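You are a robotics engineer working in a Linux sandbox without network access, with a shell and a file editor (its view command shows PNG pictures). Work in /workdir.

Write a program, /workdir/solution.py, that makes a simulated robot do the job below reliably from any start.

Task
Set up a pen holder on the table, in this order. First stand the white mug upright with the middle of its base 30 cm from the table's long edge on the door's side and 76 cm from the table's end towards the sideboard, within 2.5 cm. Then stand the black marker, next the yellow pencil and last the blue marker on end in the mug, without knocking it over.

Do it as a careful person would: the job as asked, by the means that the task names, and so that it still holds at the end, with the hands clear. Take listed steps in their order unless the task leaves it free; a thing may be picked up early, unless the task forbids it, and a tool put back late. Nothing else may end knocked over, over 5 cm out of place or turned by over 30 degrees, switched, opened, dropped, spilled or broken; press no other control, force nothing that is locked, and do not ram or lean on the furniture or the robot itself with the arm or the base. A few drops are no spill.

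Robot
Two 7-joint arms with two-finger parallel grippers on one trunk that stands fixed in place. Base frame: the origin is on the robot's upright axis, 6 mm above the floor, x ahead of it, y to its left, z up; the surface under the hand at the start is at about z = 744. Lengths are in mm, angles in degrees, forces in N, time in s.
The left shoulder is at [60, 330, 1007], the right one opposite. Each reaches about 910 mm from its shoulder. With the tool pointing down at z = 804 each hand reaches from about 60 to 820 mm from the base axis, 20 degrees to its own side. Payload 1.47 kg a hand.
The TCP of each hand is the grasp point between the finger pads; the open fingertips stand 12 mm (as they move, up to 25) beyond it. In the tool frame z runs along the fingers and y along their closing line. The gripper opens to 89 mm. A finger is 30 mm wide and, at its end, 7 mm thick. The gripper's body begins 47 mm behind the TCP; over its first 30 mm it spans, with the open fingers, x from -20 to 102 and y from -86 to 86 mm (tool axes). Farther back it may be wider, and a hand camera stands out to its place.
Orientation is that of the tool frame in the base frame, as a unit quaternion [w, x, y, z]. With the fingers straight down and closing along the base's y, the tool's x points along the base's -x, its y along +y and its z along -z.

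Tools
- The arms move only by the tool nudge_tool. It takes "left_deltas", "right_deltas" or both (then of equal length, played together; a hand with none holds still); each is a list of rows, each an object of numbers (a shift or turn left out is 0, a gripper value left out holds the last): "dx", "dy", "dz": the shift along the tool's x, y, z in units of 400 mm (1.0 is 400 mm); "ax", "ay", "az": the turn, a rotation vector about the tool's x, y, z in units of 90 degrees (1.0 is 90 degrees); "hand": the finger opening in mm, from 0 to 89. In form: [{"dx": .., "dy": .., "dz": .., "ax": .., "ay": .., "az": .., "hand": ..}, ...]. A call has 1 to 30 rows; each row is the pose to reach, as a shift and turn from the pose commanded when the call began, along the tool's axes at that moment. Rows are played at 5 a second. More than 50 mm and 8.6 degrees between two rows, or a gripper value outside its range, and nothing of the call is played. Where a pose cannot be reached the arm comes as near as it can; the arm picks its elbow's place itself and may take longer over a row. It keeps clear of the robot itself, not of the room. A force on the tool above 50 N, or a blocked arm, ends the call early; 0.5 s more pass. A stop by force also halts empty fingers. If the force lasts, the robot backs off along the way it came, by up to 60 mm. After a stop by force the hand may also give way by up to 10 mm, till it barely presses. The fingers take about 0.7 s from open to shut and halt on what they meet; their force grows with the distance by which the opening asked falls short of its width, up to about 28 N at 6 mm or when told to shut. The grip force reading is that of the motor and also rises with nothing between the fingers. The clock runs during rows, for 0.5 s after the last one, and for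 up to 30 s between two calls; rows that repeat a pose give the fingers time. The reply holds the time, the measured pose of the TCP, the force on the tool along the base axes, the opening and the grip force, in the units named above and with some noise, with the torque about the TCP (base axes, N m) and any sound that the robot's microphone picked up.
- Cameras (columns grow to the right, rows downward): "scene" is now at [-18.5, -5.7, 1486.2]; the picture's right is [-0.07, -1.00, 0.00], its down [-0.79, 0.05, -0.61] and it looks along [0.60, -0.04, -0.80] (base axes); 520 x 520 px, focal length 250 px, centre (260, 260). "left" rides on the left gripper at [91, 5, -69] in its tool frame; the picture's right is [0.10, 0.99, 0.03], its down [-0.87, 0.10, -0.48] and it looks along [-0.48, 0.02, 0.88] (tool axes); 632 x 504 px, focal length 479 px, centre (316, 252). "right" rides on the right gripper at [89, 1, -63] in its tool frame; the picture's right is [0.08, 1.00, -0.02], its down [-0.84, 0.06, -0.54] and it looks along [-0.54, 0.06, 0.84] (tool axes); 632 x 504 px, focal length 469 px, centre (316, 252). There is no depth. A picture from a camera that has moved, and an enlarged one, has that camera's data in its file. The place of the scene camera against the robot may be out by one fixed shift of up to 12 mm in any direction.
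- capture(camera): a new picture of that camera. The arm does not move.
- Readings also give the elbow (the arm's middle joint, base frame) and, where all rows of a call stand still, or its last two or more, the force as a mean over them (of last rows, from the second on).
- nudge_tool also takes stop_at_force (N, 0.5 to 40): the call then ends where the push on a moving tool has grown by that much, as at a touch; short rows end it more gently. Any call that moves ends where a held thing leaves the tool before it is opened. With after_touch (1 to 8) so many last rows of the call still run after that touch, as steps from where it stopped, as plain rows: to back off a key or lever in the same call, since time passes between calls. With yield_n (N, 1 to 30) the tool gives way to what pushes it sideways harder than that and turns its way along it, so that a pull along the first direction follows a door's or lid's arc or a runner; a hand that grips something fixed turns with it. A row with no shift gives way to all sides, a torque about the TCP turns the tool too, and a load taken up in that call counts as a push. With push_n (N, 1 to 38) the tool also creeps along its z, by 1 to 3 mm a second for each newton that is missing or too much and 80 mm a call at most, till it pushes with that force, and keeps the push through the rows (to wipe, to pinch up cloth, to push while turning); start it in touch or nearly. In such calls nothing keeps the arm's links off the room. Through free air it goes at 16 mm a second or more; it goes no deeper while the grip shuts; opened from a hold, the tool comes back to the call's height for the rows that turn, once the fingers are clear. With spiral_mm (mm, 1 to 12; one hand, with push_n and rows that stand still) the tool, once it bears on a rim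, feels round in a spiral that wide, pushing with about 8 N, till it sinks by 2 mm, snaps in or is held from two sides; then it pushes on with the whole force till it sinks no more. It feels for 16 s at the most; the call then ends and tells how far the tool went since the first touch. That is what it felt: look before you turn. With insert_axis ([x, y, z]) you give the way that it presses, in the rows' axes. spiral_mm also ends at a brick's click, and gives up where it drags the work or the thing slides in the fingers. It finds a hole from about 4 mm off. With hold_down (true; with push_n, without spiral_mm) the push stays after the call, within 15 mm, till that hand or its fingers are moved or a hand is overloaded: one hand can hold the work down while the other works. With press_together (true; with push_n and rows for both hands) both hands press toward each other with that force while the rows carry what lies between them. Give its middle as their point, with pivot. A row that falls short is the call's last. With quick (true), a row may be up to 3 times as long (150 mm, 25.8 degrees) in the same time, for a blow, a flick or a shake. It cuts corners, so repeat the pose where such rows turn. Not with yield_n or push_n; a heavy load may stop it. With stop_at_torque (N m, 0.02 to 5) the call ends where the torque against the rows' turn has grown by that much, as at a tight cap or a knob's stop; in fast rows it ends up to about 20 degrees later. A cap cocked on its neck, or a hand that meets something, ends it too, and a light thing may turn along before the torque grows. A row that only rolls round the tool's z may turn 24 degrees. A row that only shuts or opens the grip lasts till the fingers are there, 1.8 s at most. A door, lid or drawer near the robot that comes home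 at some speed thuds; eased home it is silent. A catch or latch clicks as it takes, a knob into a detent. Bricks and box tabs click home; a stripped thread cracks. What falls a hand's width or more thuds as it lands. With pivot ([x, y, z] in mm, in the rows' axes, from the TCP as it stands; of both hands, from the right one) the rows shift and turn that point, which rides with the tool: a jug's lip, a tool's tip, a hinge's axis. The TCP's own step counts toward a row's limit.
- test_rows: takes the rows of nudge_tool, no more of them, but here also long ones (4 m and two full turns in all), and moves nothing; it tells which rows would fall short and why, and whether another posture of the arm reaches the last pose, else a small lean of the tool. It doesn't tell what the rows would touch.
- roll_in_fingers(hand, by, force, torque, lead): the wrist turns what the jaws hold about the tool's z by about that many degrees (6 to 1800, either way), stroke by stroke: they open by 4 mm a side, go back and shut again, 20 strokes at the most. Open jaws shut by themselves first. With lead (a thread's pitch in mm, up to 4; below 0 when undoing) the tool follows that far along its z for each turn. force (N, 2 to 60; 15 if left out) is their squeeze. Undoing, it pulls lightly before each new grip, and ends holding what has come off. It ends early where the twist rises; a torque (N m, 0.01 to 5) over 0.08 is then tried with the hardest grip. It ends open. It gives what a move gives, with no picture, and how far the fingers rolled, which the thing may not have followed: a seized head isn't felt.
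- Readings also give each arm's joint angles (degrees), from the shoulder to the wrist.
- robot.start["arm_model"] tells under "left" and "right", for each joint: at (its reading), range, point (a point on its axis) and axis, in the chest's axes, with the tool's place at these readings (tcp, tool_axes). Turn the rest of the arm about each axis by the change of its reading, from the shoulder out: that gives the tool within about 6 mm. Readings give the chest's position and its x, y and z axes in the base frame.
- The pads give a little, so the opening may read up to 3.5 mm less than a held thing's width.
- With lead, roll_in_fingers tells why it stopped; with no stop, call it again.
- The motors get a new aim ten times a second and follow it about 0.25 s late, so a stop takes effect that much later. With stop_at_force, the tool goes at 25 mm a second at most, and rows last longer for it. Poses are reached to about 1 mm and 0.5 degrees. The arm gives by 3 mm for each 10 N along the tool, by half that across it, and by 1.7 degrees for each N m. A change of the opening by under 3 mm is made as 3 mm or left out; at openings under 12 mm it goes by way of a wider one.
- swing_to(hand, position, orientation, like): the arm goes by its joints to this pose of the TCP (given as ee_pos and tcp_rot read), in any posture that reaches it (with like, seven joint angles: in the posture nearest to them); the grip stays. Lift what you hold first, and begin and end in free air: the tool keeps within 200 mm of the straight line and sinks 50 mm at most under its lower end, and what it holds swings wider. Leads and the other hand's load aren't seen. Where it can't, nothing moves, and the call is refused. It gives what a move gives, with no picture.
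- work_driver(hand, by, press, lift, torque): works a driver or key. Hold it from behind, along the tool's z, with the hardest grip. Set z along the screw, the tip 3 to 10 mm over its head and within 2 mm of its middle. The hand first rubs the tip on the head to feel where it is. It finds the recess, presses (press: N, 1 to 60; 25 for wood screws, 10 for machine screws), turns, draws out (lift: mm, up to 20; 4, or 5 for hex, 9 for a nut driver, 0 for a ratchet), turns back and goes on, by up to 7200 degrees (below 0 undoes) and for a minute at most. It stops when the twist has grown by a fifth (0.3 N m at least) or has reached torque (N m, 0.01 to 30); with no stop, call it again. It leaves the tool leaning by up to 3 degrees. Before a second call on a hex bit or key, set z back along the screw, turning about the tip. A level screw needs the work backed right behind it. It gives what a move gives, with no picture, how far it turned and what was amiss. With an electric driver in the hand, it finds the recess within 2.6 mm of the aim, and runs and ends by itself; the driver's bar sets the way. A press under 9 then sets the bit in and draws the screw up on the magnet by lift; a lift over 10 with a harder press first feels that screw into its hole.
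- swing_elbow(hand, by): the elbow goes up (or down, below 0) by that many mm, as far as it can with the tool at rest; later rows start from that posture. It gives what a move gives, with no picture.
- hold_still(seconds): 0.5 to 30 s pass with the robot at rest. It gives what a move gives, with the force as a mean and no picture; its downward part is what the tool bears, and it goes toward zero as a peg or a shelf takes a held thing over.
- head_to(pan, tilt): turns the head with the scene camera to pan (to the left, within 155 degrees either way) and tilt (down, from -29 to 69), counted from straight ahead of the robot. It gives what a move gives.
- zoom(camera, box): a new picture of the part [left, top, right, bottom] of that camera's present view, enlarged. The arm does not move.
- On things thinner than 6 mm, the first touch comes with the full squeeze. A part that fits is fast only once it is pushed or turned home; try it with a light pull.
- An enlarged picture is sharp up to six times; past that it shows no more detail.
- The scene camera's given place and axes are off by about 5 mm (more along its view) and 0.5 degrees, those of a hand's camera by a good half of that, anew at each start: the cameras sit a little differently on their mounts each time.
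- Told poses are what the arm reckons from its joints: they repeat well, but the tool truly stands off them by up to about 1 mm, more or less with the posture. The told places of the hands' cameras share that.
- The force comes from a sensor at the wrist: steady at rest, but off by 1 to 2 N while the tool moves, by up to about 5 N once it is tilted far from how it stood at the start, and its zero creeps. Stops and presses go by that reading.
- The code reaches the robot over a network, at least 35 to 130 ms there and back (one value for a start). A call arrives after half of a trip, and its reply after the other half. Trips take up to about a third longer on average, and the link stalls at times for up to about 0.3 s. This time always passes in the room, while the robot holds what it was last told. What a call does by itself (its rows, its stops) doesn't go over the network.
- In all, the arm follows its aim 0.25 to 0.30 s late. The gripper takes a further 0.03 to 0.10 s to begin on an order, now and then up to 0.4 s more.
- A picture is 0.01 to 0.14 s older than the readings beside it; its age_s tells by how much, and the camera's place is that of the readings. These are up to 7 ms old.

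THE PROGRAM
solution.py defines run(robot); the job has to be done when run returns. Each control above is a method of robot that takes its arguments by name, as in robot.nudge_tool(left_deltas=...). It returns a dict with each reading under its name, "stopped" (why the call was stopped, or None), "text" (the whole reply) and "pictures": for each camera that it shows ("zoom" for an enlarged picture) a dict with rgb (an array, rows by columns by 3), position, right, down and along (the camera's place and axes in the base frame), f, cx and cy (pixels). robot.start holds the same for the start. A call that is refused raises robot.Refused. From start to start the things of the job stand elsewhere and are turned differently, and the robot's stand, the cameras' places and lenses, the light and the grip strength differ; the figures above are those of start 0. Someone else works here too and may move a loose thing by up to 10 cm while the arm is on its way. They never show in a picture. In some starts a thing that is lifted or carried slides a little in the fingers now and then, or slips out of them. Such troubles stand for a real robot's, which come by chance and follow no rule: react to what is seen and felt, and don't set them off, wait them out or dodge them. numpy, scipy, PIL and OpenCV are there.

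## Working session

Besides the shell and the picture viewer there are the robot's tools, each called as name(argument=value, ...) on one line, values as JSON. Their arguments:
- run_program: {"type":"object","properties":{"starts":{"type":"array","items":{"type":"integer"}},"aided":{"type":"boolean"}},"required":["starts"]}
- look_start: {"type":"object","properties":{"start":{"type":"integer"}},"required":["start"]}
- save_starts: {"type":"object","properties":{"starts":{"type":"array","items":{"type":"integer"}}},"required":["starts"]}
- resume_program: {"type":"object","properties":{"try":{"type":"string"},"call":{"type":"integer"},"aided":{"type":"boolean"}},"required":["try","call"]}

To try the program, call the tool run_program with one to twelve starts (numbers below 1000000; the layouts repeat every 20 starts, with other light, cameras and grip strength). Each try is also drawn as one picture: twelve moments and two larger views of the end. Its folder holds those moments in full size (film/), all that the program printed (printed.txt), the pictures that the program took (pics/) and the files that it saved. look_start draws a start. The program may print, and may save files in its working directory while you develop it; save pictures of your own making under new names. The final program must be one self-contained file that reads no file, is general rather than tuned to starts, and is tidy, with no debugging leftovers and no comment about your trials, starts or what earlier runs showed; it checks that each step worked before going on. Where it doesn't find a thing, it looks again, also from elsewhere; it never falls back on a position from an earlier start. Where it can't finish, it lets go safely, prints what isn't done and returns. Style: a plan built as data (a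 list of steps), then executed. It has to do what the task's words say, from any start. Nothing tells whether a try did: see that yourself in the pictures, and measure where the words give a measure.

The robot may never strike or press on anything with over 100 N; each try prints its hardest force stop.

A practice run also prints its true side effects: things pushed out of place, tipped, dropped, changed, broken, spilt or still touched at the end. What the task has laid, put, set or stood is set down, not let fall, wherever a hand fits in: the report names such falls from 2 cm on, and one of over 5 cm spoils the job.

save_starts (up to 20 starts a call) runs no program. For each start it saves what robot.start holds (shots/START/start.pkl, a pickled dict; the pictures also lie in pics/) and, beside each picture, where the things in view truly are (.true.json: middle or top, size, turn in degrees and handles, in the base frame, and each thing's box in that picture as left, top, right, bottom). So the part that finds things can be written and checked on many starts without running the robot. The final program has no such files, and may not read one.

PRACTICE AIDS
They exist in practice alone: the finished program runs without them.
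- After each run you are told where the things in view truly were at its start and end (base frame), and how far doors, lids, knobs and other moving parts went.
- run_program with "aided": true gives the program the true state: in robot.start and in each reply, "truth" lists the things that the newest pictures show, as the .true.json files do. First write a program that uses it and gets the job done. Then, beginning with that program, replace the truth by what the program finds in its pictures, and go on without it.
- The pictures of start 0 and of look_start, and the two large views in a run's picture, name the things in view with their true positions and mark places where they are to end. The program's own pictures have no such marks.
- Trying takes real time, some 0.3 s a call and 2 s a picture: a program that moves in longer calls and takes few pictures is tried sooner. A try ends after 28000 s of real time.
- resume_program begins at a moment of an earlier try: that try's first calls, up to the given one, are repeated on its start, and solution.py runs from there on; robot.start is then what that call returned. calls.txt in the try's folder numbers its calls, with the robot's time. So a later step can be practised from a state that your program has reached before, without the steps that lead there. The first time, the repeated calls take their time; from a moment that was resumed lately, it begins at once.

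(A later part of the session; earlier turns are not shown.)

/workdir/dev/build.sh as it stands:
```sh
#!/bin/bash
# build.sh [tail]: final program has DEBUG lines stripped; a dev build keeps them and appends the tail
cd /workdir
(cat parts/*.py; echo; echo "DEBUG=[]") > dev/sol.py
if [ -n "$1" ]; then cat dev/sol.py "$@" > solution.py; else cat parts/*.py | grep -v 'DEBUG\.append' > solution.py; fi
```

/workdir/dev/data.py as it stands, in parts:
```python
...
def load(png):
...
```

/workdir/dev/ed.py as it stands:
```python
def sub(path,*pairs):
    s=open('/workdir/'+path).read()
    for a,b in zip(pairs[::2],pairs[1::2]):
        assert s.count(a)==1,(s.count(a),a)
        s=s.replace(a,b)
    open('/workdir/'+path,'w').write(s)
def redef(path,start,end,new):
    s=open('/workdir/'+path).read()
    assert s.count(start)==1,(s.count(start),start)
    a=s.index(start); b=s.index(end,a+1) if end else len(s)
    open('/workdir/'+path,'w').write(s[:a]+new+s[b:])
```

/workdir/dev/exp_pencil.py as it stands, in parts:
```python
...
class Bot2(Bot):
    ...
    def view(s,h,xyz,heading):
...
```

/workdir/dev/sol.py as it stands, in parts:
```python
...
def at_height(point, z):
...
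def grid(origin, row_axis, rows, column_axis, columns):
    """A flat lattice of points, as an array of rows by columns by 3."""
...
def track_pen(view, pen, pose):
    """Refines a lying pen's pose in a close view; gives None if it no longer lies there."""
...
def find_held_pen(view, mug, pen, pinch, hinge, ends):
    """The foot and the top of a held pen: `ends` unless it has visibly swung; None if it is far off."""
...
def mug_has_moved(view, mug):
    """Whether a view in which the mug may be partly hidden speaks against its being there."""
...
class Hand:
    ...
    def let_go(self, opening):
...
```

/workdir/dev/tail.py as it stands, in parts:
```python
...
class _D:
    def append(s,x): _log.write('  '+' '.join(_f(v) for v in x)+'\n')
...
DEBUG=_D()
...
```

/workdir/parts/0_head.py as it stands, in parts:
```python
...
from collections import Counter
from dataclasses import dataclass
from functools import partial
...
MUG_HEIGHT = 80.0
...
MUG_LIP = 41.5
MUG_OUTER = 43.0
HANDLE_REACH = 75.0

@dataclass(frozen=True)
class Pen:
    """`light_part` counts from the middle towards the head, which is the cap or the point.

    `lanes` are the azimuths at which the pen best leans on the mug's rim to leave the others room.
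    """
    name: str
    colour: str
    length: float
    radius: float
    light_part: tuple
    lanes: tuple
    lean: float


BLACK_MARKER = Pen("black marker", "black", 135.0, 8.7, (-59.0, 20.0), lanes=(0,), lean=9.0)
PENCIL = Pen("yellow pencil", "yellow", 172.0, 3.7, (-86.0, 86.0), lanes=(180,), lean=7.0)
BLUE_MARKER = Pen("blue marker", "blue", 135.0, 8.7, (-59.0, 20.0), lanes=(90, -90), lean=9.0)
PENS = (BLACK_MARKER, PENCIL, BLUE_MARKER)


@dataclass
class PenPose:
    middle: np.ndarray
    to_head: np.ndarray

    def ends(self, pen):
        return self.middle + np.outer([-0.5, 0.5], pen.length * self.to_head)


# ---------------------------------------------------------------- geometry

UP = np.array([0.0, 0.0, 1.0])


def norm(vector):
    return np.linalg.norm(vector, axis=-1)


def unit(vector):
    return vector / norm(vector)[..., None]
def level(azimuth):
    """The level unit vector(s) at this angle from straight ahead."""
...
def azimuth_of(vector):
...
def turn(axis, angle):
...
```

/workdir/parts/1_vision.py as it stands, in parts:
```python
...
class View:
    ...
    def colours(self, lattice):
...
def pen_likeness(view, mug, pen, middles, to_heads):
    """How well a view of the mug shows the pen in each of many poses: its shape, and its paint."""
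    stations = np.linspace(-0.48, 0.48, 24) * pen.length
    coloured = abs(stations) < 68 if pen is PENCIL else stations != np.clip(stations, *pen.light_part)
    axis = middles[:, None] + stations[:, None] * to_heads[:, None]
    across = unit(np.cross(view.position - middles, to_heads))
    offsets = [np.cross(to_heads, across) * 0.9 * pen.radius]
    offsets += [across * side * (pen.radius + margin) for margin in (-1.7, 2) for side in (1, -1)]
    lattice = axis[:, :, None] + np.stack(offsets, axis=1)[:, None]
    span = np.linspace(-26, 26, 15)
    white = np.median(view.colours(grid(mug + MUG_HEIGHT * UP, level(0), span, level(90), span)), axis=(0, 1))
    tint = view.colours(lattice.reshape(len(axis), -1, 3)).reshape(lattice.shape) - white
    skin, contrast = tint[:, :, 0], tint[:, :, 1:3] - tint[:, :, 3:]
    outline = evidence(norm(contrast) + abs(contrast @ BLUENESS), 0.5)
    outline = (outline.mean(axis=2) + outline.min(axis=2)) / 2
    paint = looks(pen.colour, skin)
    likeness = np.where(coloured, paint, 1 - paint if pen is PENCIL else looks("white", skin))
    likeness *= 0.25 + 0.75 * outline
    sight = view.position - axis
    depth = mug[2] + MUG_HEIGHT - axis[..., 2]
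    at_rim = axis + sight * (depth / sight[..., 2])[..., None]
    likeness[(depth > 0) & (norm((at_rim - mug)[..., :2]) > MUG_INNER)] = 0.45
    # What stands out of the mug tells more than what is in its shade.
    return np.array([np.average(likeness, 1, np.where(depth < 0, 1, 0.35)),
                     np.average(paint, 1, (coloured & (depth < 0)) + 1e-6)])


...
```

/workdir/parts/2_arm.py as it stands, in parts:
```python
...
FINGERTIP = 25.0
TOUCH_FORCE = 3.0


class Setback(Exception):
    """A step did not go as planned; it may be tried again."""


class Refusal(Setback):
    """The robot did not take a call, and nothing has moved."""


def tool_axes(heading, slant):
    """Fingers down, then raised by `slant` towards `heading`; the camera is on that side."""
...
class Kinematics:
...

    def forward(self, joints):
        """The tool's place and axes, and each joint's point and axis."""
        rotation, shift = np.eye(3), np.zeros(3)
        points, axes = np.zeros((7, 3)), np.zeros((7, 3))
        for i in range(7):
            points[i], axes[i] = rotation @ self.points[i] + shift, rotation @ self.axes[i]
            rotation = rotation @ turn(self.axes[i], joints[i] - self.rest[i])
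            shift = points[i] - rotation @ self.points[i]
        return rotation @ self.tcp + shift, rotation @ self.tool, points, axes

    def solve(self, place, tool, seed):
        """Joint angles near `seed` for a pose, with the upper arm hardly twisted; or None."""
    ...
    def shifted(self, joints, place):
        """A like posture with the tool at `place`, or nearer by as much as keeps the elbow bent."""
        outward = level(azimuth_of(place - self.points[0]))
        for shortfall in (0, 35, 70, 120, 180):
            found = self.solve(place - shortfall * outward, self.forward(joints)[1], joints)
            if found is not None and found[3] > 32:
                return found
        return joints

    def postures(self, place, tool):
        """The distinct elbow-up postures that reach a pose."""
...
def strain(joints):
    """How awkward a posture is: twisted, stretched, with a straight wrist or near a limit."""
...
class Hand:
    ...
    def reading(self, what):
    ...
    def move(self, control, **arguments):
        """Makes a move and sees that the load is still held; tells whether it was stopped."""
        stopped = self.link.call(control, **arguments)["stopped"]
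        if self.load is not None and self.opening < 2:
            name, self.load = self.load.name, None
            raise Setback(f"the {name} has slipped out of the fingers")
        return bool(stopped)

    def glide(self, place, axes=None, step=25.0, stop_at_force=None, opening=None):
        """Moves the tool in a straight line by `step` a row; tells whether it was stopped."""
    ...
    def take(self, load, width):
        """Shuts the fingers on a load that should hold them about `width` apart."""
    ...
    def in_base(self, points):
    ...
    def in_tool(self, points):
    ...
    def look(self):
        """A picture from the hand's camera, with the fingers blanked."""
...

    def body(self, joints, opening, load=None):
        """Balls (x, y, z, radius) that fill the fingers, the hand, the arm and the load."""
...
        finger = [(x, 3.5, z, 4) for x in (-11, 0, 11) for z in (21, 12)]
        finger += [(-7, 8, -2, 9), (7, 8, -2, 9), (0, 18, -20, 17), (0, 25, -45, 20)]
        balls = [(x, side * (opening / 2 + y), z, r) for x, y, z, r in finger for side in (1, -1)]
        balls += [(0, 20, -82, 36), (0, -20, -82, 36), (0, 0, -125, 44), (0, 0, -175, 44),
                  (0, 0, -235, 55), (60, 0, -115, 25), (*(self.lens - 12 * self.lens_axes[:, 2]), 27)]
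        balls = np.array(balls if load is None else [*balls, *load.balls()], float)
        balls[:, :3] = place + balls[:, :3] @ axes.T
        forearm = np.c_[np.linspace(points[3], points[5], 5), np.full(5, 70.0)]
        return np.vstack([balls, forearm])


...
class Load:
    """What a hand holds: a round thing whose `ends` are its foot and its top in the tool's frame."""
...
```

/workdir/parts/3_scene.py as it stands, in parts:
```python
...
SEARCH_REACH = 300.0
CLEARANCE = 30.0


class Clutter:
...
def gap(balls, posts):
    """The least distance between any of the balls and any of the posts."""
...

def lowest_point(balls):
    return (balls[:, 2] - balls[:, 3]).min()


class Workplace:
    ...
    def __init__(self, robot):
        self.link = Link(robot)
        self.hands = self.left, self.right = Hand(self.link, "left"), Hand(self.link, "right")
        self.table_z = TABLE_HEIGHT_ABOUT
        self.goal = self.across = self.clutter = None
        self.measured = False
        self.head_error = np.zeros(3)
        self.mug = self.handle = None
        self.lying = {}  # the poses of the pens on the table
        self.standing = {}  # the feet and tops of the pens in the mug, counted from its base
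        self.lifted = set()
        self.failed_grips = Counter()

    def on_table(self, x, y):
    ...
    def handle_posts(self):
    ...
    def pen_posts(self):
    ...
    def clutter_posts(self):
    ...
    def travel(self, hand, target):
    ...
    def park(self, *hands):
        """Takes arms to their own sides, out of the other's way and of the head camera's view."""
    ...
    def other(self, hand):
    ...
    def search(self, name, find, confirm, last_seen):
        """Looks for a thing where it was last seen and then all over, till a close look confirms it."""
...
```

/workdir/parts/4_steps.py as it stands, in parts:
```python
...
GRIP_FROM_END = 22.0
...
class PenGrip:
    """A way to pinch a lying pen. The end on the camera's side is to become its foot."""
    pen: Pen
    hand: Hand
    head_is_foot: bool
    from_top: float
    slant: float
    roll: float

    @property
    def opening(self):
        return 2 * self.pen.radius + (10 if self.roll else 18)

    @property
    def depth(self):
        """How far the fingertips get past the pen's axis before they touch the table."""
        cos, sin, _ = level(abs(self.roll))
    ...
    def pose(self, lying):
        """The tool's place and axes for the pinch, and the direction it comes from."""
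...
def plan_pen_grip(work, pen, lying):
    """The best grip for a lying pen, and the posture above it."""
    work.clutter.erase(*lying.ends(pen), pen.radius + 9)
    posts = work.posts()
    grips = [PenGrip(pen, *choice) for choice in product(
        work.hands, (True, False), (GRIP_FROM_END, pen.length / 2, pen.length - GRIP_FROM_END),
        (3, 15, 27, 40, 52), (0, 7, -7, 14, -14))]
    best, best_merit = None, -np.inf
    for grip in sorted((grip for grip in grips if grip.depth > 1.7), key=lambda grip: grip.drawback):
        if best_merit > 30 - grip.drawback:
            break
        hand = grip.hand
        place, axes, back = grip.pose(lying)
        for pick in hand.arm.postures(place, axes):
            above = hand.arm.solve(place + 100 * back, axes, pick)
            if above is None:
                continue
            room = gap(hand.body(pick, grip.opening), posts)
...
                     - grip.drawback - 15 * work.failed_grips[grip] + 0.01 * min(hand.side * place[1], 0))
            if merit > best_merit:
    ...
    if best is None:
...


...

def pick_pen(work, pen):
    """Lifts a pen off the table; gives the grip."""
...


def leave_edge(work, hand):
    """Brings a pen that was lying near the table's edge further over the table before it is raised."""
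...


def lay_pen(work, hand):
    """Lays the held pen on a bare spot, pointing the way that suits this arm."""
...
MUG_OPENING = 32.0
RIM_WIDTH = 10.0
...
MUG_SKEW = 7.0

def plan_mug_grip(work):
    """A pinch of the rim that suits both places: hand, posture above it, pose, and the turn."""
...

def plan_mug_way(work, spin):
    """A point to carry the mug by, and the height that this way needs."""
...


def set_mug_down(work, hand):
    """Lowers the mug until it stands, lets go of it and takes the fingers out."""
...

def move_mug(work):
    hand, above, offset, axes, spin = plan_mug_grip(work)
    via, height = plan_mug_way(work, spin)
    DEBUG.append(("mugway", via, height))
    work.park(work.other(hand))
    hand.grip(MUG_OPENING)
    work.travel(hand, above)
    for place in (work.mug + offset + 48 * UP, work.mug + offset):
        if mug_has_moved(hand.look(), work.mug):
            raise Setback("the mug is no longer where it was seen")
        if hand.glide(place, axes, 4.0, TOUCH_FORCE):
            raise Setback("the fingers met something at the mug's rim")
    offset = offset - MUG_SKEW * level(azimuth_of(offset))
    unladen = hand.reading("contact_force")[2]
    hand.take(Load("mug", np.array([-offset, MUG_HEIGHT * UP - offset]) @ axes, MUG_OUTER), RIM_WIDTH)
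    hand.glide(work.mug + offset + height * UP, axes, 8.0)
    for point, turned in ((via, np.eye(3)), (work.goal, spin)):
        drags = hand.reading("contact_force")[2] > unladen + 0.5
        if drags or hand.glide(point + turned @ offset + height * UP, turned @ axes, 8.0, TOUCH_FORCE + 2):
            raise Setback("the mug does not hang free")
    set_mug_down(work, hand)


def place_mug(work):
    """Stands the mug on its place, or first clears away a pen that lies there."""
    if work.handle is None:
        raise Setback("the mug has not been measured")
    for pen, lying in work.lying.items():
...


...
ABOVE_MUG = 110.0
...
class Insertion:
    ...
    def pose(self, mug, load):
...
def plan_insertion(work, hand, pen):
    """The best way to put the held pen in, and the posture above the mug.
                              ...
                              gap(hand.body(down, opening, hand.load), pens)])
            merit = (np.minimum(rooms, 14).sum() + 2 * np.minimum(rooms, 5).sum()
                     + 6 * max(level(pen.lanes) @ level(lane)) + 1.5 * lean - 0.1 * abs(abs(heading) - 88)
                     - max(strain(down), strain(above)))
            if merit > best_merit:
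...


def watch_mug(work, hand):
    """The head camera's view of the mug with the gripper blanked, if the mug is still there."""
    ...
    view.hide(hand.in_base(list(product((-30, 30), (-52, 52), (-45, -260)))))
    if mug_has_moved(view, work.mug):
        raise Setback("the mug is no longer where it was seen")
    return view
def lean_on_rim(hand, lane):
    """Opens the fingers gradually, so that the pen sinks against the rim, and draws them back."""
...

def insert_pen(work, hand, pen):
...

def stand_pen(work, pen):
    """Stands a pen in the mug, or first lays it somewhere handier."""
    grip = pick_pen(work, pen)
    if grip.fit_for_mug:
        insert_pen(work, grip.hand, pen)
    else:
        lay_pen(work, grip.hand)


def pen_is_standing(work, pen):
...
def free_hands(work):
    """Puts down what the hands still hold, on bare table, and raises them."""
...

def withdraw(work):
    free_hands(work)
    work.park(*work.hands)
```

```bash
cd /workdir && python3 - <<'E'
import sys; sys.path.insert(0,'dev')
from ed import *
redef('parts/2_arm.py','    def body(self','@dataclass\nclass Load','''    def body(self, joints, opening, load=None):
        """Balls (x, y, z, radius) that fill the fingers, the hand, the forearm and the load."""
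        place, axes, points, _ = self.arm.forward(joints)
        fingers = [(x, side * (opening / 2 + y), z, r) for x, y, z, r in FINGER_BALLS for side in (1, -1)]
        camera = (*(self.lens - 12 * self.lens_axes[:, 2]), 27)
        balls = np.array([*fingers, *HAND_BALLS, camera, *(() if load is None else load.balls())])
        balls[:, :3] = place + balls[:, :3] @ axes.T
        forearm = np.c_[np.linspace(points[3], points[5], 5), np.full(5, 70.0)]
        return np.vstack([balls, forearm])


''')
sub('parts/2_arm.py','''TOUCH_FORCE = 3.0
''','''TOUCH_FORCE = 3.0
# The gripper's shape as balls (x, y, z, radius) in the tool's frame; a finger's y counts from its pad.
FINGER_BALLS = [*((x, 3.5, z, 4) for x in (-11, 0, 11) for z in (21, 12)),
                (-7, 8, -2, 9), (7, 8, -2, 9), (0, 18, -20, 17), (0, 25, -45, 20)]
HAND_BALLS = [(0, 20, -82, 36), (0, -20, -82, 36), (25, 0, -66, 19), (55, 0, -82, 20), (60, 0, -115, 25),
              (0, 0, -125, 44), (0, 0, -175, 44), (0, 0, -235, 55)]
''')
redef('parts/4_steps.py','def plan_mug_grip','def plan_mug_way','''@dataclass(frozen=True)
class MugGrip:
    """A pinch of the rim at `side` of the hand's heading; the mug is turned by `twist` on its way."""
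    hand: Hand
    heading: float
    side: float
    slant: float
    twist: float

    @property
    def axes(self):
        return tool_axes(self.heading, self.slant)

    @property
    def offset(self):
        """From the middle of the mug's base to the tool."""
        return (MUG_LIP - 1) * level(self.heading + self.side) + (MUG_HEIGHT - 12) * UP - 8 * self.axes[:, 2]


def rise_from_rim(work):
    """The shift that takes the fingers from the rim to above the mug and its pens."""
    return (170 if work.standing else 70) * UP


def plan_mug_grip(work):
    """The grip that best suits both of the mug's places, and the posture above it."""
    clutter = work.clutter_posts()
    around_mug = np.vstack([clutter, work.handle_posts(), work.pen_posts()])
    best, best_merit = None, -np.inf
    for hand, bearing, side, slant in product(work.hands, range(-60, 61, 20), (90, -90), (12, 24, 36)):
        grip = MugGrip(hand, round(hand.arm.bearing(work.mug), -1) + bearing, side, slant, 0)
        picks = hand.arm.postures(work.mug + grip.offset, grip.axes)
        if not picks:
            continue
        pick = min(picks, key=strain)
        above = hand.arm.solve(work.mug + grip.offset + rise_from_rim(work), grip.axes, pick)
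        if above is None:
            continue
        room = gap(hand.body(pick, MUG_OPENING), around_mug)
        pick_merit = (roominess(room, 20) - strain(pick) - 0.15 * abs(slant - 22) - 0.02 * abs(bearing)
                      - FAILURE_COST * work.failures[grip])
        for twist in (0, 25, -25):
            spin = turn(UP, twist)
            put = hand.arm.solve(work.goal + spin @ grip.offset, spin @ grip.axes, pick)
            if put is None:
                continue
            handle = work.goal + (HANDLE_REACH - 10) * level(work.handle + twist) + 40 * UP
            balls = np.vstack([hand.body(put, MUG_OPENING), [*handle, 10]])
            merit = pick_merit + roominess(gap(balls, clutter), 20) - strain(put) - 0.03 * abs(twist)
            if merit > best_merit:
                best, best_merit = (grip, above, spin), merit
                DEBUG.append(("muggrip", hand.name, bearing, side, slant, twist, room, merit))
    if best is None:
        raise Setback("the mug is out of reach")
    return best


''')
sub('parts/4_steps.py','''    """A pinch of the rim at `side` of the hand's heading; the mug is turned by `twist` on its way."""''','''    """A pinch of the rim, where it lies at the angle `side` from the hand's heading."""''',
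'''    slant: float
    twist: float
''','''    slant: float
''','+ bearing, side, slant, 0)','+ bearing, side, slant)',
'''both of the mug's places, and the posture above it."""''','''both places, the posture above it, and the mug's turn on its way."""''')
redef('parts/4_steps.py','def move_mug','def place_mug','''def move_mug(work):
    """Pinches the mug's rim and carries the mug low over the table to its place."""
    grip, above, spin = plan_mug_grip(work)
    hand, axes = grip.hand, grip.axes
    via, height = plan_mug_way(work, spin)
    DEBUG.append(("mugway", via, height))
    work.park(work.other(hand))
    hand.grip(MUG_OPENING)
    with work.on_trial(grip):
        work.travel(hand, above)
        for place in (work.mug + grip.offset + 48 * UP, work.mug + grip.offset):
            if mug_has_moved(hand.look(), work.mug):
                raise Mishap("the mug is no longer where it was seen")
            if hand.glide(place, axes, 4.0, TOUCH_FORCE):
                raise Setback("the fingers met something at the mug's rim")
        offset = grip.offset - MUG_SKEW * level(azimuth_of(grip.offset))
        unladen = hand.reading("contact_force")[2]
        hand.take(Load("mug", np.array([-offset, MUG_HEIGHT * UP - offset]) @ axes, MUG_OUTER), RIM_WIDTH)
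    hand.glide(work.mug + offset + height * UP, axes, 8.0)
    for point, turned in ((via, np.eye(3)), (work.goal, spin)):
        drags = hand.reading("contact_force")[2] > unladen + 0.5
        if drags or hand.glide(point + turned @ offset + height * UP, turned @ axes, 8.0, TOUCH_FORCE + 2):
            raise Setback("the mug does not hang free")
    set_mug_down(work, hand)


''')
redef('parts/4_steps.py','def pick_pen','def leave_edge','''def pinch_pen(grip, lying):
    """From above the pen, lowers the fingers round it until they touch the table, and shuts them."""
    hand, pen = grip.hand, grip.pen
    for height in (30, 10):
        lying = track_pen(hand.look(), pen, lying)
        if lying is None:
            raise Setback(f"the {pen.name} is not to be seen under the hand")
        place, axes, back = grip.pose(lying)
        if hand.glide(place + height * back, axes, 5.0, TOUCH_FORCE):
            raise Setback(f"the hand met something above the {pen.name}")
    hand.glide(place - 4 * back, axes, 1.2, TOUCH_FORCE)
    DEBUG.append(("touch", hand.place - place))
    if hand.place[2] > place[2] + 3.5:
        raise Setback(f"the fingers did not get down beside the {pen.name}")
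    ends = hand.in_tool(lying.ends(pen)) * [1, 0, 1]
    hand.take(Load(pen.name, ends[::-1] if grip.head_is_foot else ends, pen.radius), 2 * pen.radius)


def pick_pen(work, pen):
    """Finds a pen and lifts it off the table; gives the grip."""
    lying = work.search(pen.name, partial(work.find_lying, pen), partial(look_at_pen, work, pen),
                        work.lying.get(pen))
    grip, above = plan_pen_grip(work, pen, lying)
    hand = grip.hand
    work.park(work.other(hand))
    hand.grip(grip.opening)
    with work.on_trial(grip):
        work.travel(hand, above)
        pinch_pen(grip, lying)
    work.lifted.add(pen)
    hand.glide(hand.place + 45 * UP, step=10.0)
    return grip


''')
redef('parts/4_steps.py','def insert_pen','def stand_pen','''def check_held_pen(work, hand, pen):
    """Sees how the pen hangs in the fingers above the mug."""
    foot, top = ends = hand.in_base(hand.load.ends)
    pinch = top + GRIP_FROM_END * unit(foot - top)
    ends = find_held_pen(watch_mug(work, hand), work.mug, pen, pinch, hand.axes[:, 1], ends)
    if ends is None:
        raise Setback(f"the {pen.name} has shifted in the fingers")
    hand.load.ends = hand.in_tool(ends)


def insert_pen(work, hand, pen):
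    """Turns the held pen upright over the mug, lowers it to the floor and lets go of it there."""
    insertion, above = plan_insertion(work, hand, pen)
    leave_edge(work, hand)
    with work.on_trial(("heading", insertion.heading)):
        work.travel(hand, above)
        check_held_pen(work, hand, pen)
    with work.on_trial(("lane", insertion.lane)):
        place, axes = insertion.pose(work.mug, hand.load)
        hand.glide(place + (ABOVE_MUG - 10) * UP, axes, 6.0)
        touched = hand.glide(place + 10 * UP, axes, 3.0, 2.0) or hand.glide(place - 12 * UP, axes, 1.2, 2.0)
        DEBUG.append(("floor", hand.place - place))
        if not touched or hand.place[2] > place[2] + 18:
            raise Setback(f"the {pen.name} did not come down on the mug's floor")
    watch_mug(work, hand)
    work.standing[pen] = hand.in_base(hand.load.ends) - work.mug
    lean_on_rim(hand, insertion.lane)


''')
sub('parts/4_steps.py','''            merit = (np.minimum(rooms, 14).sum() + 2 * np.minimum(rooms, 5).sum()
                     + 6 * max(level(pen.lanes) @ level(lane)) + 1.5 * lean - 0.1 * abs(abs(heading) - 88)
                     - max(strain(down), strain(above)))''','''            merit = (roominess(rooms, 14).sum() + 6 * max(level(pen.lanes) @ level(lane)) + 1.5 * lean
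                     - 0.1 * abs(abs(heading) - 88) - max(strain(down), strain(above))
                     - FAILURE_COST * (work.failures["heading", heading] + work.failures["lane", lane]))''',
'''            merit = (min(room, 20) + 2 * min(room, 5) - max(strain(pick), strain(above))
                     - grip.drawback - 15 * work.failed_grips[grip] + 0.01 * min(hand.side * place[1], 0))''',
'''            merit = (roominess(room, 20) - max(strain(pick), strain(above)) - grip.drawback
                     - FAILURE_COST * work.failures[grip] + 0.01 * min(hand.side * place[1], 0))''',
'if best_merit > 30 - grip.drawback','if best_merit > roominess(np.inf, 20) - grip.drawback',
'''    grip = pick_pen(work, pen)
    if grip.fit_for_mug:
        insert_pen(work, grip.hand, pen)
    else:
        lay_pen(work, grip.hand)
''','''    grip = pick_pen(work, pen)
    with work.on_trial(grip):
        if grip.fit_for_mug:
            insert_pen(work, grip.hand, pen)
        else:
            lay_pen(work, grip.hand)
''')
sub('parts/3_scene.py','''        self.failed_grips = Counter()
''','''        self.failures = Counter()

    @contextmanager
    def on_trial(self, choice):
        """Holds a setback against a grip or another choice, so that the next try differs."""
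        try:
            yield
        except Setback as setback:
            self.failures[choice] += not isinstance(setback, Mishap)
            raise
''','CLEARANCE = 30.0\n','CLEARANCE = 30.0\nFAILURE_COST = 12.0\n','''def lowest_point''','''def roominess(room, enough):
    """The merit of having this much room; the last few millimetres count most."""
    return np.minimum(room, enough) + 2 * np.minimum(room, 5)


def lowest_point''')
sub('parts/2_arm.py','''class Refusal(Setback):''','''class Mishap(Setback):
    """A setback by chance, which says nothing against the way the step was tried."""


class Refusal(Setback):''','raise Setback(f"the {name} has slipped','raise Mishap(f"the {name} has slipped',
'''    def forward(self''','''    def bearing(self, point):
        """The azimuth from the shoulder to a point."""
        return azimuth_of(point - self.points[0])

    def forward(self''','level(azimuth_of(place - self.points[0]))','level(self.bearing(place))')
sub('parts/4_steps.py','''    if mug_has_moved(view, work.mug):
        raise Setback(''','''    if mug_has_moved(view, work.mug):
        raise Mishap(''')
sub('parts/0_head.py','from dataclasses','from contextlib import contextmanager\nfrom dataclasses')
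import re
for f in ('parts/3_scene.py','parts/4_steps.py'):
    s=open(f).read(); s=re.sub(r'azimuth_of\((\w+) - hand\.arm\.points\[0\]\)',r'hand.arm.bearing(\1)',s); open(f,'w').write(s)
E
dev/build.sh dev/tail.py; python3 dev/t12.py 3 | cut -c1-150; grep -n 'Mishap' parts/*.py
```

```text
Counter({'ok': 60}) Counter({160: 31, 200: 22, 120: 3, 260: 2, 230: 2})
('ok', '14 blue [513. 140.] az-10 right 75/(300, 3.0) [inf 21. 28.  1.]', np.float64(34.0), 160, np.float64(1.242958301238481))
parts/2_arm.py:16:class Mishap(Setback):
parts/2_arm.py:165:            raise Mishap(f"the {name} has slipped out of the fingers")
parts/3_scene.py:78:            self.failures[choice] += not isinstance(setback, Mishap)
parts/4_steps.py:375:                raise Mishap("the mug is no longer where it was seen")
parts/4_steps.py:461:        raise Mishap("the mug is no longer where it was seen")
```

```bash
cd /workdir && python3 - <<'E'
import sys; sys.path.insert(0,'dev')
from ed import *
sub('parts/1_vision.py','''    white = np.median(view.colours(grid(mug + MUG_HEIGHT * UP, level(0), span, level(90), span)), axis=(0, 1))
''','''    inside = view.colours(grid(mug + MUG_HEIGHT * UP, level(0), span, level(90), span))
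    white = np.ma.median(np.ma.masked_invalid(inside.reshape(-1, 3)), axis=0).filled(np.nan)
''')
redef('parts/4_steps.py','def withdraw',None,'''def withdraw(work):
    """Takes both hands clear; a load that found no better place is set straight down."""
    for hand in work.hands:
        if hand.load is not None:
            hand.glide(at_height(hand.place, work.table_z), None, 3.0, TOUCH_FORCE)
            hand.let_go(hand.opening + 15)
    free_hands(work)
    work.park(*work.hands)


''')
E
dev/build.sh dev/tail.py; python3 -c "import sys; sys.path.insert(0,'dev'); import sol"
```

```text
(no output)
```

run_program(starts=[34,36,30,29,37,39,35,38], aided=true)

```text
start 34: the program ran to its end; ended at 459 s after 296 calls; force stops 0; side effects: none; picture: runs/017_start34/film.png
truly, at the start (base frame, mm): enamel mug middle [558.0, -280.0, 793.0], turned 9.0 degrees; table top top [868.0, -19.0, 753.0], turned -89.0 degrees; marker pen middle [778.0, 145.0, 762.0], turned 36.0 degrees; pencil middle [513.0, 149.0, 756.0], turned -95.0 degrees; marker pen middle [449.0, -237.0, 762.0], turned 105.0 degrees; pliers middle [753.0, 252.0, 760.0], turned -22.0 degrees
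truly, at the end (base frame, mm): enamel mug middle [721.0, -19.0, 793.0], turned 3.0 degrees; marker pen middle [735.0, -18.0, 824.0], turned -175.0 degrees; pencil middle [670.0, -20.0, 842.0], turned 178.0 degrees; marker pen middle [693.0, -44.0, 824.0], turned -115.0 degrees; ruler middle [570.0, -537.0, 754.0], turned -67.0 degrees
truly, parts that move: dial turns from 0 (shut) to 355 (open) degrees: 0 at the start, 0 to 0 on the way, 0 at the end; lighter trigger slides from 0 (shut) to 8 (open) mm: -0 at the start, -0 to -0 on the way, -0 at the end; lighter gas slide slides from 0 (shut) to 12 (open) mm: 0.1 at the start, 0.1 to 0.1 on the way, 0.1 at the end; red strip turns from 0 (shut) to -40 (open) degrees: 0 at the start, 0 to 0 on the way, 0 at the end; red strip turns from 0 (shut) to -40 (open) degrees: 0 at the start, 0 to 0 on the way, 0 at the end; red strip turns from 0 (shut) to -40 (open) degrees: 0 at the start, 0 to 0 on the way, 0 at the end; red strip turns from 0 (shut) to -41 (open) degrees: 1.1 at the start, 1.1 to 1.1 on the way, 1.1 at the end; B-marked fuel tab turns from 0 (shut) to 100 (open) degrees: 0 at the start, 0 to 0 on the way, 0 at the end
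Setback: the yellow pencil has slipped out of the fingers.
Setback: the yellow pencil has slipped out of the fingers.
Setback: the blue marker is not to be seen under the hand.
The pen holder is set up.

start 36: the program ran to its end; ended at 380 s after 236 calls; force stops 0; side effects: none; picture: runs/017_start36/film.png
truly, at the start (base frame, mm): enamel mug middle [442.0, -286.0, 782.0], turned -18.0 degrees; table top top [831.0, -47.0, 742.0], turned -93.0 degrees; marker pen middle [742.0, 89.0, 751.0], turned -102.0 degrees; pencil middle [444.0, 351.0, 746.0], turned 49.0 degrees; marker pen middle [521.0, -62.0, 751.0], turned 74.0 degrees; lighter gas slide middle [606.0, -437.0, 765.0], slid to 0.1 (shut 0.0, open 12.0); lighter trigger middle [587.0, -435.0, 752.0], slid to -0.0 (shut 0.0, open 8.0); long gas lighter middle [579.0, -454.0, 752.0], turned -117.0 degrees
truly, at the end (base frame, mm): enamel mug middle [685.0, -46.0, 782.0], turned -29.0 degrees; table top top [831.0, -47.0, 742.0], turned -93.0 degrees; marker pen middle [700.0, -43.0, 813.0], turned 174.0 degrees; pencil middle [636.0, -40.0, 831.0], turned 1.0 degrees; marker pen middle [659.0, -64.0, 813.0], turned 75.0 degrees; ruler middle [454.0, -527.0, 743.0], turned -119.0 degrees; lid middle [673.0, -739.0, 952.0], turned -83.0 degrees
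truly, parts that move: lighter gas slide slides from 0 (shut) to 12 (open) mm: 0.1 at the start, 0.1 to 0.1 on the way, 0.1 at the end; lighter trigger slides from 0 (shut) to 8 (open) mm: -0 at the start, -0 to -0 on the way, -0 at the end; dial turns from 0 (shut) to 355 (open) degrees: 0 at the start, 0 to 0 on the way, 0 at the end; red strip turns from 0 (shut) to -41 (open) degrees: -0.2 at the start, -0.2 to -0.2 on the way, -0.2 at the end; red strip turns from 0 (shut) to -41 (open) degrees: -0.2 at the start, -0.2 to -0.2 on the way, -0.2 at the end; red strip turns from 0 (shut) to -41 (open) degrees: -0.2 at the start, -0.2 to -0.2 on the way, -0.2 at the end; red strip turns from 0 (shut) to -41 (open) degrees: -0.2 at the start, -0.2 to -0.2 on the way, -0.2 at the end; red strip turns from 0 (shut) to -41 (open) degrees: -0.3 at the start, -0.3 to -0.3 on the way, -0.3 at the end
Setback: the yellow pencil has slipped out of the fingers.
The pen holder is set up.

start 30: the program ran to its end; ended at 323 s after 207 calls; force stops 0; side effects: none; picture: runs/017_start30/film.png
truly, at the start (base frame, mm): enamel mug middle [612.0, -185.0, 793.0], turned -13.0 degrees; table top top [868.0, 129.0, 754.0], turned -84.0 degrees; marker pen middle [530.0, 190.0, 763.0], turned 138.0 degrees; pencil middle [505.0, 343.0, 757.0], turned -41.0 degrees; marker pen middle [578.0, 70.0, 763.0], turned 36.0 degrees; long gas lighter middle [732.0, -291.0, 764.0], turned -81.0 degrees; lighter gas slide middle [744.0, -262.0, 777.0], slid to 0.1 (shut 0.0, open 12.0); lighter trigger middle [727.0, -271.0, 763.0], slid to -0.0 (shut 0.0, open 8.0); ruler middle [538.0, -450.0, 755.0], turned -89.0 degrees
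truly, at the end (base frame, mm): enamel mug middle [721.0, 107.0, 793.0], turned -15.0 degrees; marker pen middle [733.0, 111.0, 825.0], turned -3.0 degrees; pencil middle [671.0, 111.0, 843.0], turned 0.0 degrees; marker pen middle [694.0, 136.0, 825.0], turned -59.0 degrees; ruler middle [538.0, -450.0, 755.0], turned -89.0 degrees
truly, parts that move: lighter gas slide slides from 0 (shut) to 12 (open) mm: 0.1 at the start, 0.1 to 0.1 on the way, 0.1 at the end; lighter trigger slides from 0 (shut) to 8 (open) mm: -0 at the start, -0 to -0 on the way, -0 at the end; dial turns from 0 (shut) to 355 (open) degrees: 0 at the start, 0 to 0 on the way, 0 at the end; B-marked fuel tab turns from 0 (shut) to 100 (open) degrees: 0 at the start, 0 to 0 on the way, 0 at the end; red strip turns from 0 (shut) to -41 (open) degrees: -0.3 at the start, -0.3 to -0.3 on the way, -0.3 at the end; red strip turns from 0 (shut) to -41 (open) degrees: -0.2 at the start, -0.2 to -0.2 on the way, -0.2 at the end; red strip turns from 0 (shut) to -41 (open) degrees: 0.2 at the start, 0.2 to 0.2 on the way, 0.2 at the end; red strip turns from 0 (shut) to -41 (open) degrees: -0.2 at the start, -0.2 to -0.2 on the way, -0.2 at the end
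The pen holder is set up.

start 29: the program ran to its end; ended at 406 s after 266 calls; force stops 0; side effects: none; picture: runs/017_start29/film.png
truly, at the start (base frame, mm): enamel mug middle [575.0, -255.0, 786.0], turned 8.0 degrees; table top top [869.0, -4.0, 746.0], turned -91.0 degrees; marker pen middle [546.0, 0.0, 756.0], turned 75.0 degrees; pencil middle [500.0, 237.0, 750.0], turned -104.0 degrees; marker pen middle [460.0, -182.0, 756.0], turned 119.0 degrees
truly, at the end (base frame, mm): enamel mug middle [721.0, -6.0, 786.0], turned -23.0 degrees; marker pen middle [734.0, 1.0, 818.0], turned 179.0 degrees; pencil middle [671.0, -1.0, 836.0], turned -179.0 degrees; marker pen middle [694.0, -24.0, 818.0], turned -112.0 degrees; ruler middle [562.0, -496.0, 748.0], turned -100.0 degrees; lid middle [701.0, -715.0, 956.0], turned -100.0 degrees
truly, parts that move: lighter trigger slides from 0 (shut) to 8 (open) mm: -0 at the start, -0 to -0 on the way, -0 at the end; lighter gas slide slides from 0 (shut) to 12 (open) mm: 0.1 at the start, 0.1 to 0.1 on the way, 0.1 at the end; dial turns from 0 (shut) to 355 (open) degrees: 0 at the start, 0 to 0 on the way, 0 at the end; red strip turns from 0 (shut) to -41 (open) degrees: -0.2 at the start, -0.2 to -0.2 on the way, -0.2 at the end; red strip turns from 0 (shut) to -41 (open) degrees: -0.2 at the start, -0.2 to -0.2 on the way, -0.2 at the end; red strip turns from 0 (shut) to -41 (open) degrees: -0.2 at the start, -0.2 to -0.2 on the way, -0.2 at the end; red strip turns from 0 (shut) to -41 (open) degrees: -0.2 at the start, -0.2 to -0.2 on the way, -0.2 at the end; red strip turns from 0 (shut) to -41 (open) degrees: -0.3 at the start, -0.3 to -0.3 on the way, -0.3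 at the end
Setback: the mug has slipped out of the fingers.
Setback: the yellow pencil is not to be seen under the hand.
The pen holder is set up.

start 37: the program ran to its end; ended at 355 s after 230 calls; force stops 0; side effects: none; picture: runs/017_start37/film.png
truly, at the start (base frame, mm): enamel mug middle [386.0, -103.0, 798.0], turned 11.0 degrees; table top top [793.0, 45.0, 758.0], turned -89.0 degrees; marker pen middle [422.0, 336.0, 767.0], turned -150.0 degrees; pencil middle [386.0, 90.0, 762.0], turned -37.0 degrees; marker pen middle [598.0, -110.0, 767.0], turned 163.0 degrees; pliers middle [674.0, 343.0, 766.0], turned 37.0 degrees
truly, at the end (base frame, mm): enamel mug middle [648.0, 46.0, 798.0], turned 9.0 degrees; marker pen middle [660.0, 42.0, 830.0], turned -1.0 degrees; pencil middle [597.0, 42.0, 847.0], turned -178.0 degrees; marker pen middle [621.0, 18.0, 830.0], turned -112.0 degrees; ruler middle [466.0, -508.0, 760.0], turned -54.0 degrees; lid middle [685.0, -657.0, 968.0], turned -79.0 degrees; safety goggles middle [632.0, 683.0, 794.0], turned -74.0 degrees
truly, parts that move: lighter trigger slides from 0 (shut) to 8 (open) mm: -0 at the start, -0 to -0 on the way, -0 at the end; lighter gas slide slides from 0 (shut) to 12 (open) mm: 0.1 at the start, 0.1 to 0.1 on the way, 0.1 at the end; dial turns from 0 (shut) to 355 (open) degrees: 0 at the start, 0 to 0 on the way, 0 at the end; red strip turns from 0 (shut) to -41 (open) degrees: -0.3 at the start, -0.3 to -0.2 on the way, -0.2 at the end; red strip turns from 0 (shut) to -41 (open) degrees: -0.2 at the start, -0.2 to -0.2 on the way, -0.2 at the end; red strip turns from 0 (shut) to -41 (open) degrees: -0.2 at the start, -0.2 to -0.2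 on the way, -0.2 at the end; red strip turns from 0 (shut) to -41 (open) degrees: -0.2 at the start, -0.2 to -0.2 on the way, -0.2 at the end; B-marked fuel tab turns from 0 (shut) to 100 (open) degrees: 0 at the start, 0 to 0 on the way, 0 at the end
Setback: the mug is no longer where it was seen.
The pen holder is set up.

start 39: the program ran to its end; ended at 441 s after 283 calls; force stops 0; side effects: none; picture: runs/017_start39/film.png
truly, at the start (base frame, mm): enamel mug middle [420.0, -232.0, 787.0], turned -14.0 degrees; table top top [802.0, -91.0, 747.0], turned -97.0 degrees; marker pen middle [541.0, 286.0, 756.0], turned 60.0 degrees; pencil middle [643.0, 130.0, 751.0], turned 11.0 degrees; marker pen middle [483.0, -144.0, 756.0], turned -12.0 degrees
truly, at the end (base frame, mm): enamel mug middle [655.0, -76.0, 787.0], turned -15.0 degrees; table top top [802.0, -91.0, 747.0], turned -97.0 degrees; marker pen middle [670.0, -73.0, 818.0], turned -178.0 degrees; pencil middle [605.0, -75.0, 836.0], turned -10.0 degrees; marker pen middle [627.0, -97.0, 818.0], turned 69.0 degrees; ruler middle [379.0, -553.0, 748.0], turned -75.0 degrees; lid middle [602.0, -773.0, 957.0], turned -87.0 degrees; snuffer cup middle [584.0, -670.0, 795.0], turned -97.0 degrees; water bottle middle [602.0, -773.0, 853.0], turned -87.0 degrees; lighter trigger middle [557.0, -446.0, 757.0], slid to -0.0 (shut 0.0, open 8.0); lighter gas slide middle [573.0, -437.0, 770.0], slid to 0.1 (shut 0.0, open 12.0)
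truly, parts that move: lighter gas slide slides from 0 (shut) to 12 (open) mm: 0.1 at the start, 0.1 to 0.1 on the way, 0.1 at the end; lighter trigger slides from 0 (shut) to 8 (open) mm: -0 at the start, -0 to -0 on the way, -0 at the end; dial turns from 0 (shut) to 355 (open) degrees: 0 at the start, 0 to 0 on the way, 0 at the end; red strip turns from 0 (shut) to -41 (open) degrees: -0.2 at the start, -0.3 to -0.2 on the way, -0.3 at the end; red strip turns from 0 (shut) to -41 (open) degrees: -0.3 at the start, -0.3 to -0.3 on the way, -0.3 at the end; red strip turns from 0 (shut) to -41 (open) degrees: -0.2 at the start, -0.2 to -0.2 on the way, -0.2 at the end; red strip turns from 0 (shut) to -41 (open) degrees: -0.2 at the start, -0.2 to -0.2 on the way, -0.2 at the end; red strip turns from 0 (shut) to -41 (open) degrees: -0.2 at the start, -0.2 to -0.2 on the way, -0.2 at the end
Setback: the yellow pencil has slipped out of the fingers.
Setback: the yellow pencil has slipped out of the fingers.
Setback: the blue marker has slipped out of the fingers.
The pen holder is set up.

start 35: the program ran to its end; ended at 374 s after 240 calls; force stops 0; side effects: none; picture: runs/017_start35/film.png
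truly, at the start (base frame, mm): enamel mug middle [474.0, -317.0, 784.0], turned -10.0 degrees; table top top [828.0, -72.0, 744.0], turned -96.0 degrees; marker pen middle [518.0, 275.0, 753.0], turned 77.0 degrees; pencil middle [707.0, 64.0, 748.0], turned -3.0 degrees; marker pen middle [427.0, 59.0, 753.0], turned 80.0 degrees; long gas lighter middle [571.0, -465.0, 755.0], turned -102.0 degrees; lighter gas slide middle [593.0, -442.0, 767.0], slid to 0.1 (shut 0.0, open 12.0); lighter trigger middle [574.0, -445.0, 754.0], slid to -0.0 (shut 0.0, open 8.0); ruler middle [445.0, -537.0, 746.0], turned -96.0 degrees
truly, at the end (base frame, mm): enamel mug middle [677.0, -57.0, 784.0], turned -11.0 degrees; marker pen middle [689.0, -56.0, 816.0], turned 1.0 degrees; pencil middle [627.0, -54.0, 833.0], turned 7.0 degrees; marker pen middle [648.0, -79.0, 815.0], turned 61.0 degrees; ruler middle [445.0, -537.0, 746.0], turned -96.0 degrees; lid middle [640.0, -757.0, 954.0], turned -86.0 degrees; snuffer cup middle [620.0, -655.0, 791.0], turned -96.0 degrees; lighter trigger middle [574.0, -445.0, 754.0], slid to -0.0 (shut 0.0, open 8.0)
truly, parts that move: lighter gas slide slides from 0 (shut) to 12 (open) mm: 0.1 at the start, 0.1 to 0.1 on the way, 0.1 at the end; lighter trigger slides from 0 (shut) to 8 (open) mm: -0 at the start, -0 to -0 on the way, -0 at the end; dial turns from 0 (shut) to 355 (open) degrees: 0 at the start, 0 to 0 on the way, 0 at the end; red strip turns from 0 (shut) to -41 (open) degrees: -0.3 at the start, -0.3 to -0.3 on the way, -0.3 at the end; red strip turns from 0 (shut) to -41 (open) degrees: -0.2 at the start, -0.2 to -0.2 on the way, -0.2 at the end; red strip turns from 0 (shut) to -41 (open) degrees: 0.1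 at the start, 0.1 to 0.1 on the way, 0.1 at the end; red strip turns from 0 (shut) to -41 (open) degrees: -0.2 at the start, -0.2 to -0.2 on the way, -0.2 at the end; red strip turns from 0 (shut) to -41 (open) degrees: -0.2 at the start, -0.2 to -0.2 on the way, -0.2 at the end
Setback: the black marker has slipped out of the fingers.
The pen holder is set up.

start 38: the program ran to its end; ended at 365 s after 232 calls; force stops 0; side effects: none; picture: runs/017_start38/film.png
truly, at the start (base frame, mm): enamel mug middle [545.0, -175.0, 781.0], turned 19.0 degrees; table top top [857.0, 68.0, 741.0], turned -86.0 degrees; marker pen middle [501.0, 180.0, 750.0], turned -11.0 degrees; pencil middle [644.0, 282.0, 745.0], turned 24.0 degrees; marker pen middle [472.0, 15.0, 750.0], turned -120.0 degrees
truly, at the end (base frame, mm): enamel mug middle [707.0, 59.0, 781.0], turned 15.0 degrees; table top top [857.0, 68.0, 741.0], turned -86.0 degrees; marker pen middle [715.0, 69.0, 813.0], turned -142.0 degrees; pencil middle [657.0, 56.0, 830.0], turned 0.0 degrees; marker pen middle [681.0, 81.0, 812.0], turned -66.0 degrees; safety goggles middle [608.0, 665.0, 778.0], turned -103.0 degrees; ruler middle [544.0, -497.0, 742.0], turned -75.0 degrees
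truly, parts that move: dial turns from 0 (shut) to 355 (open) degrees: 0 at the start, 0 to 0 on the way, 0 at the end; lighter trigger slides from 0 (shut) to 8 (open) mm: -0 at the start, -0 to -0 on the way, -0 at the end; lighter gas slide slides from 0 (shut) to 12 (open) mm: 0.1 at the start, 0.1 to 0.1 on the way, 0.1 at the end; red strip turns from 0 (shut) to -41 (open) degrees: -0.2 at the start, -0.2 to -0.2 on the way, -0.2 at the end; red strip turns from 0 (shut) to -41 (open) degrees: -0.3 at the start, -0.3 to -0.3 on the way, -0.3 at the end; red strip turns from 0 (shut) to -41 (open) degrees: -0.2 at the start, -0.2 to -0.2 on the way, -0.2 at the end; red strip turns from 0 (shut) to -41 (open) degrees: 0.2 at the start, 0.2 to 0.2 on the way, 0.2 at the end; B-marked fuel tab turns from 0 (shut) to 100 (open) degrees: 0 at the start, 0 to 0 on the way, 0 at the end
Setback: the yellow pencil is not to be seen under the hand.
The pen holder is set up.
```

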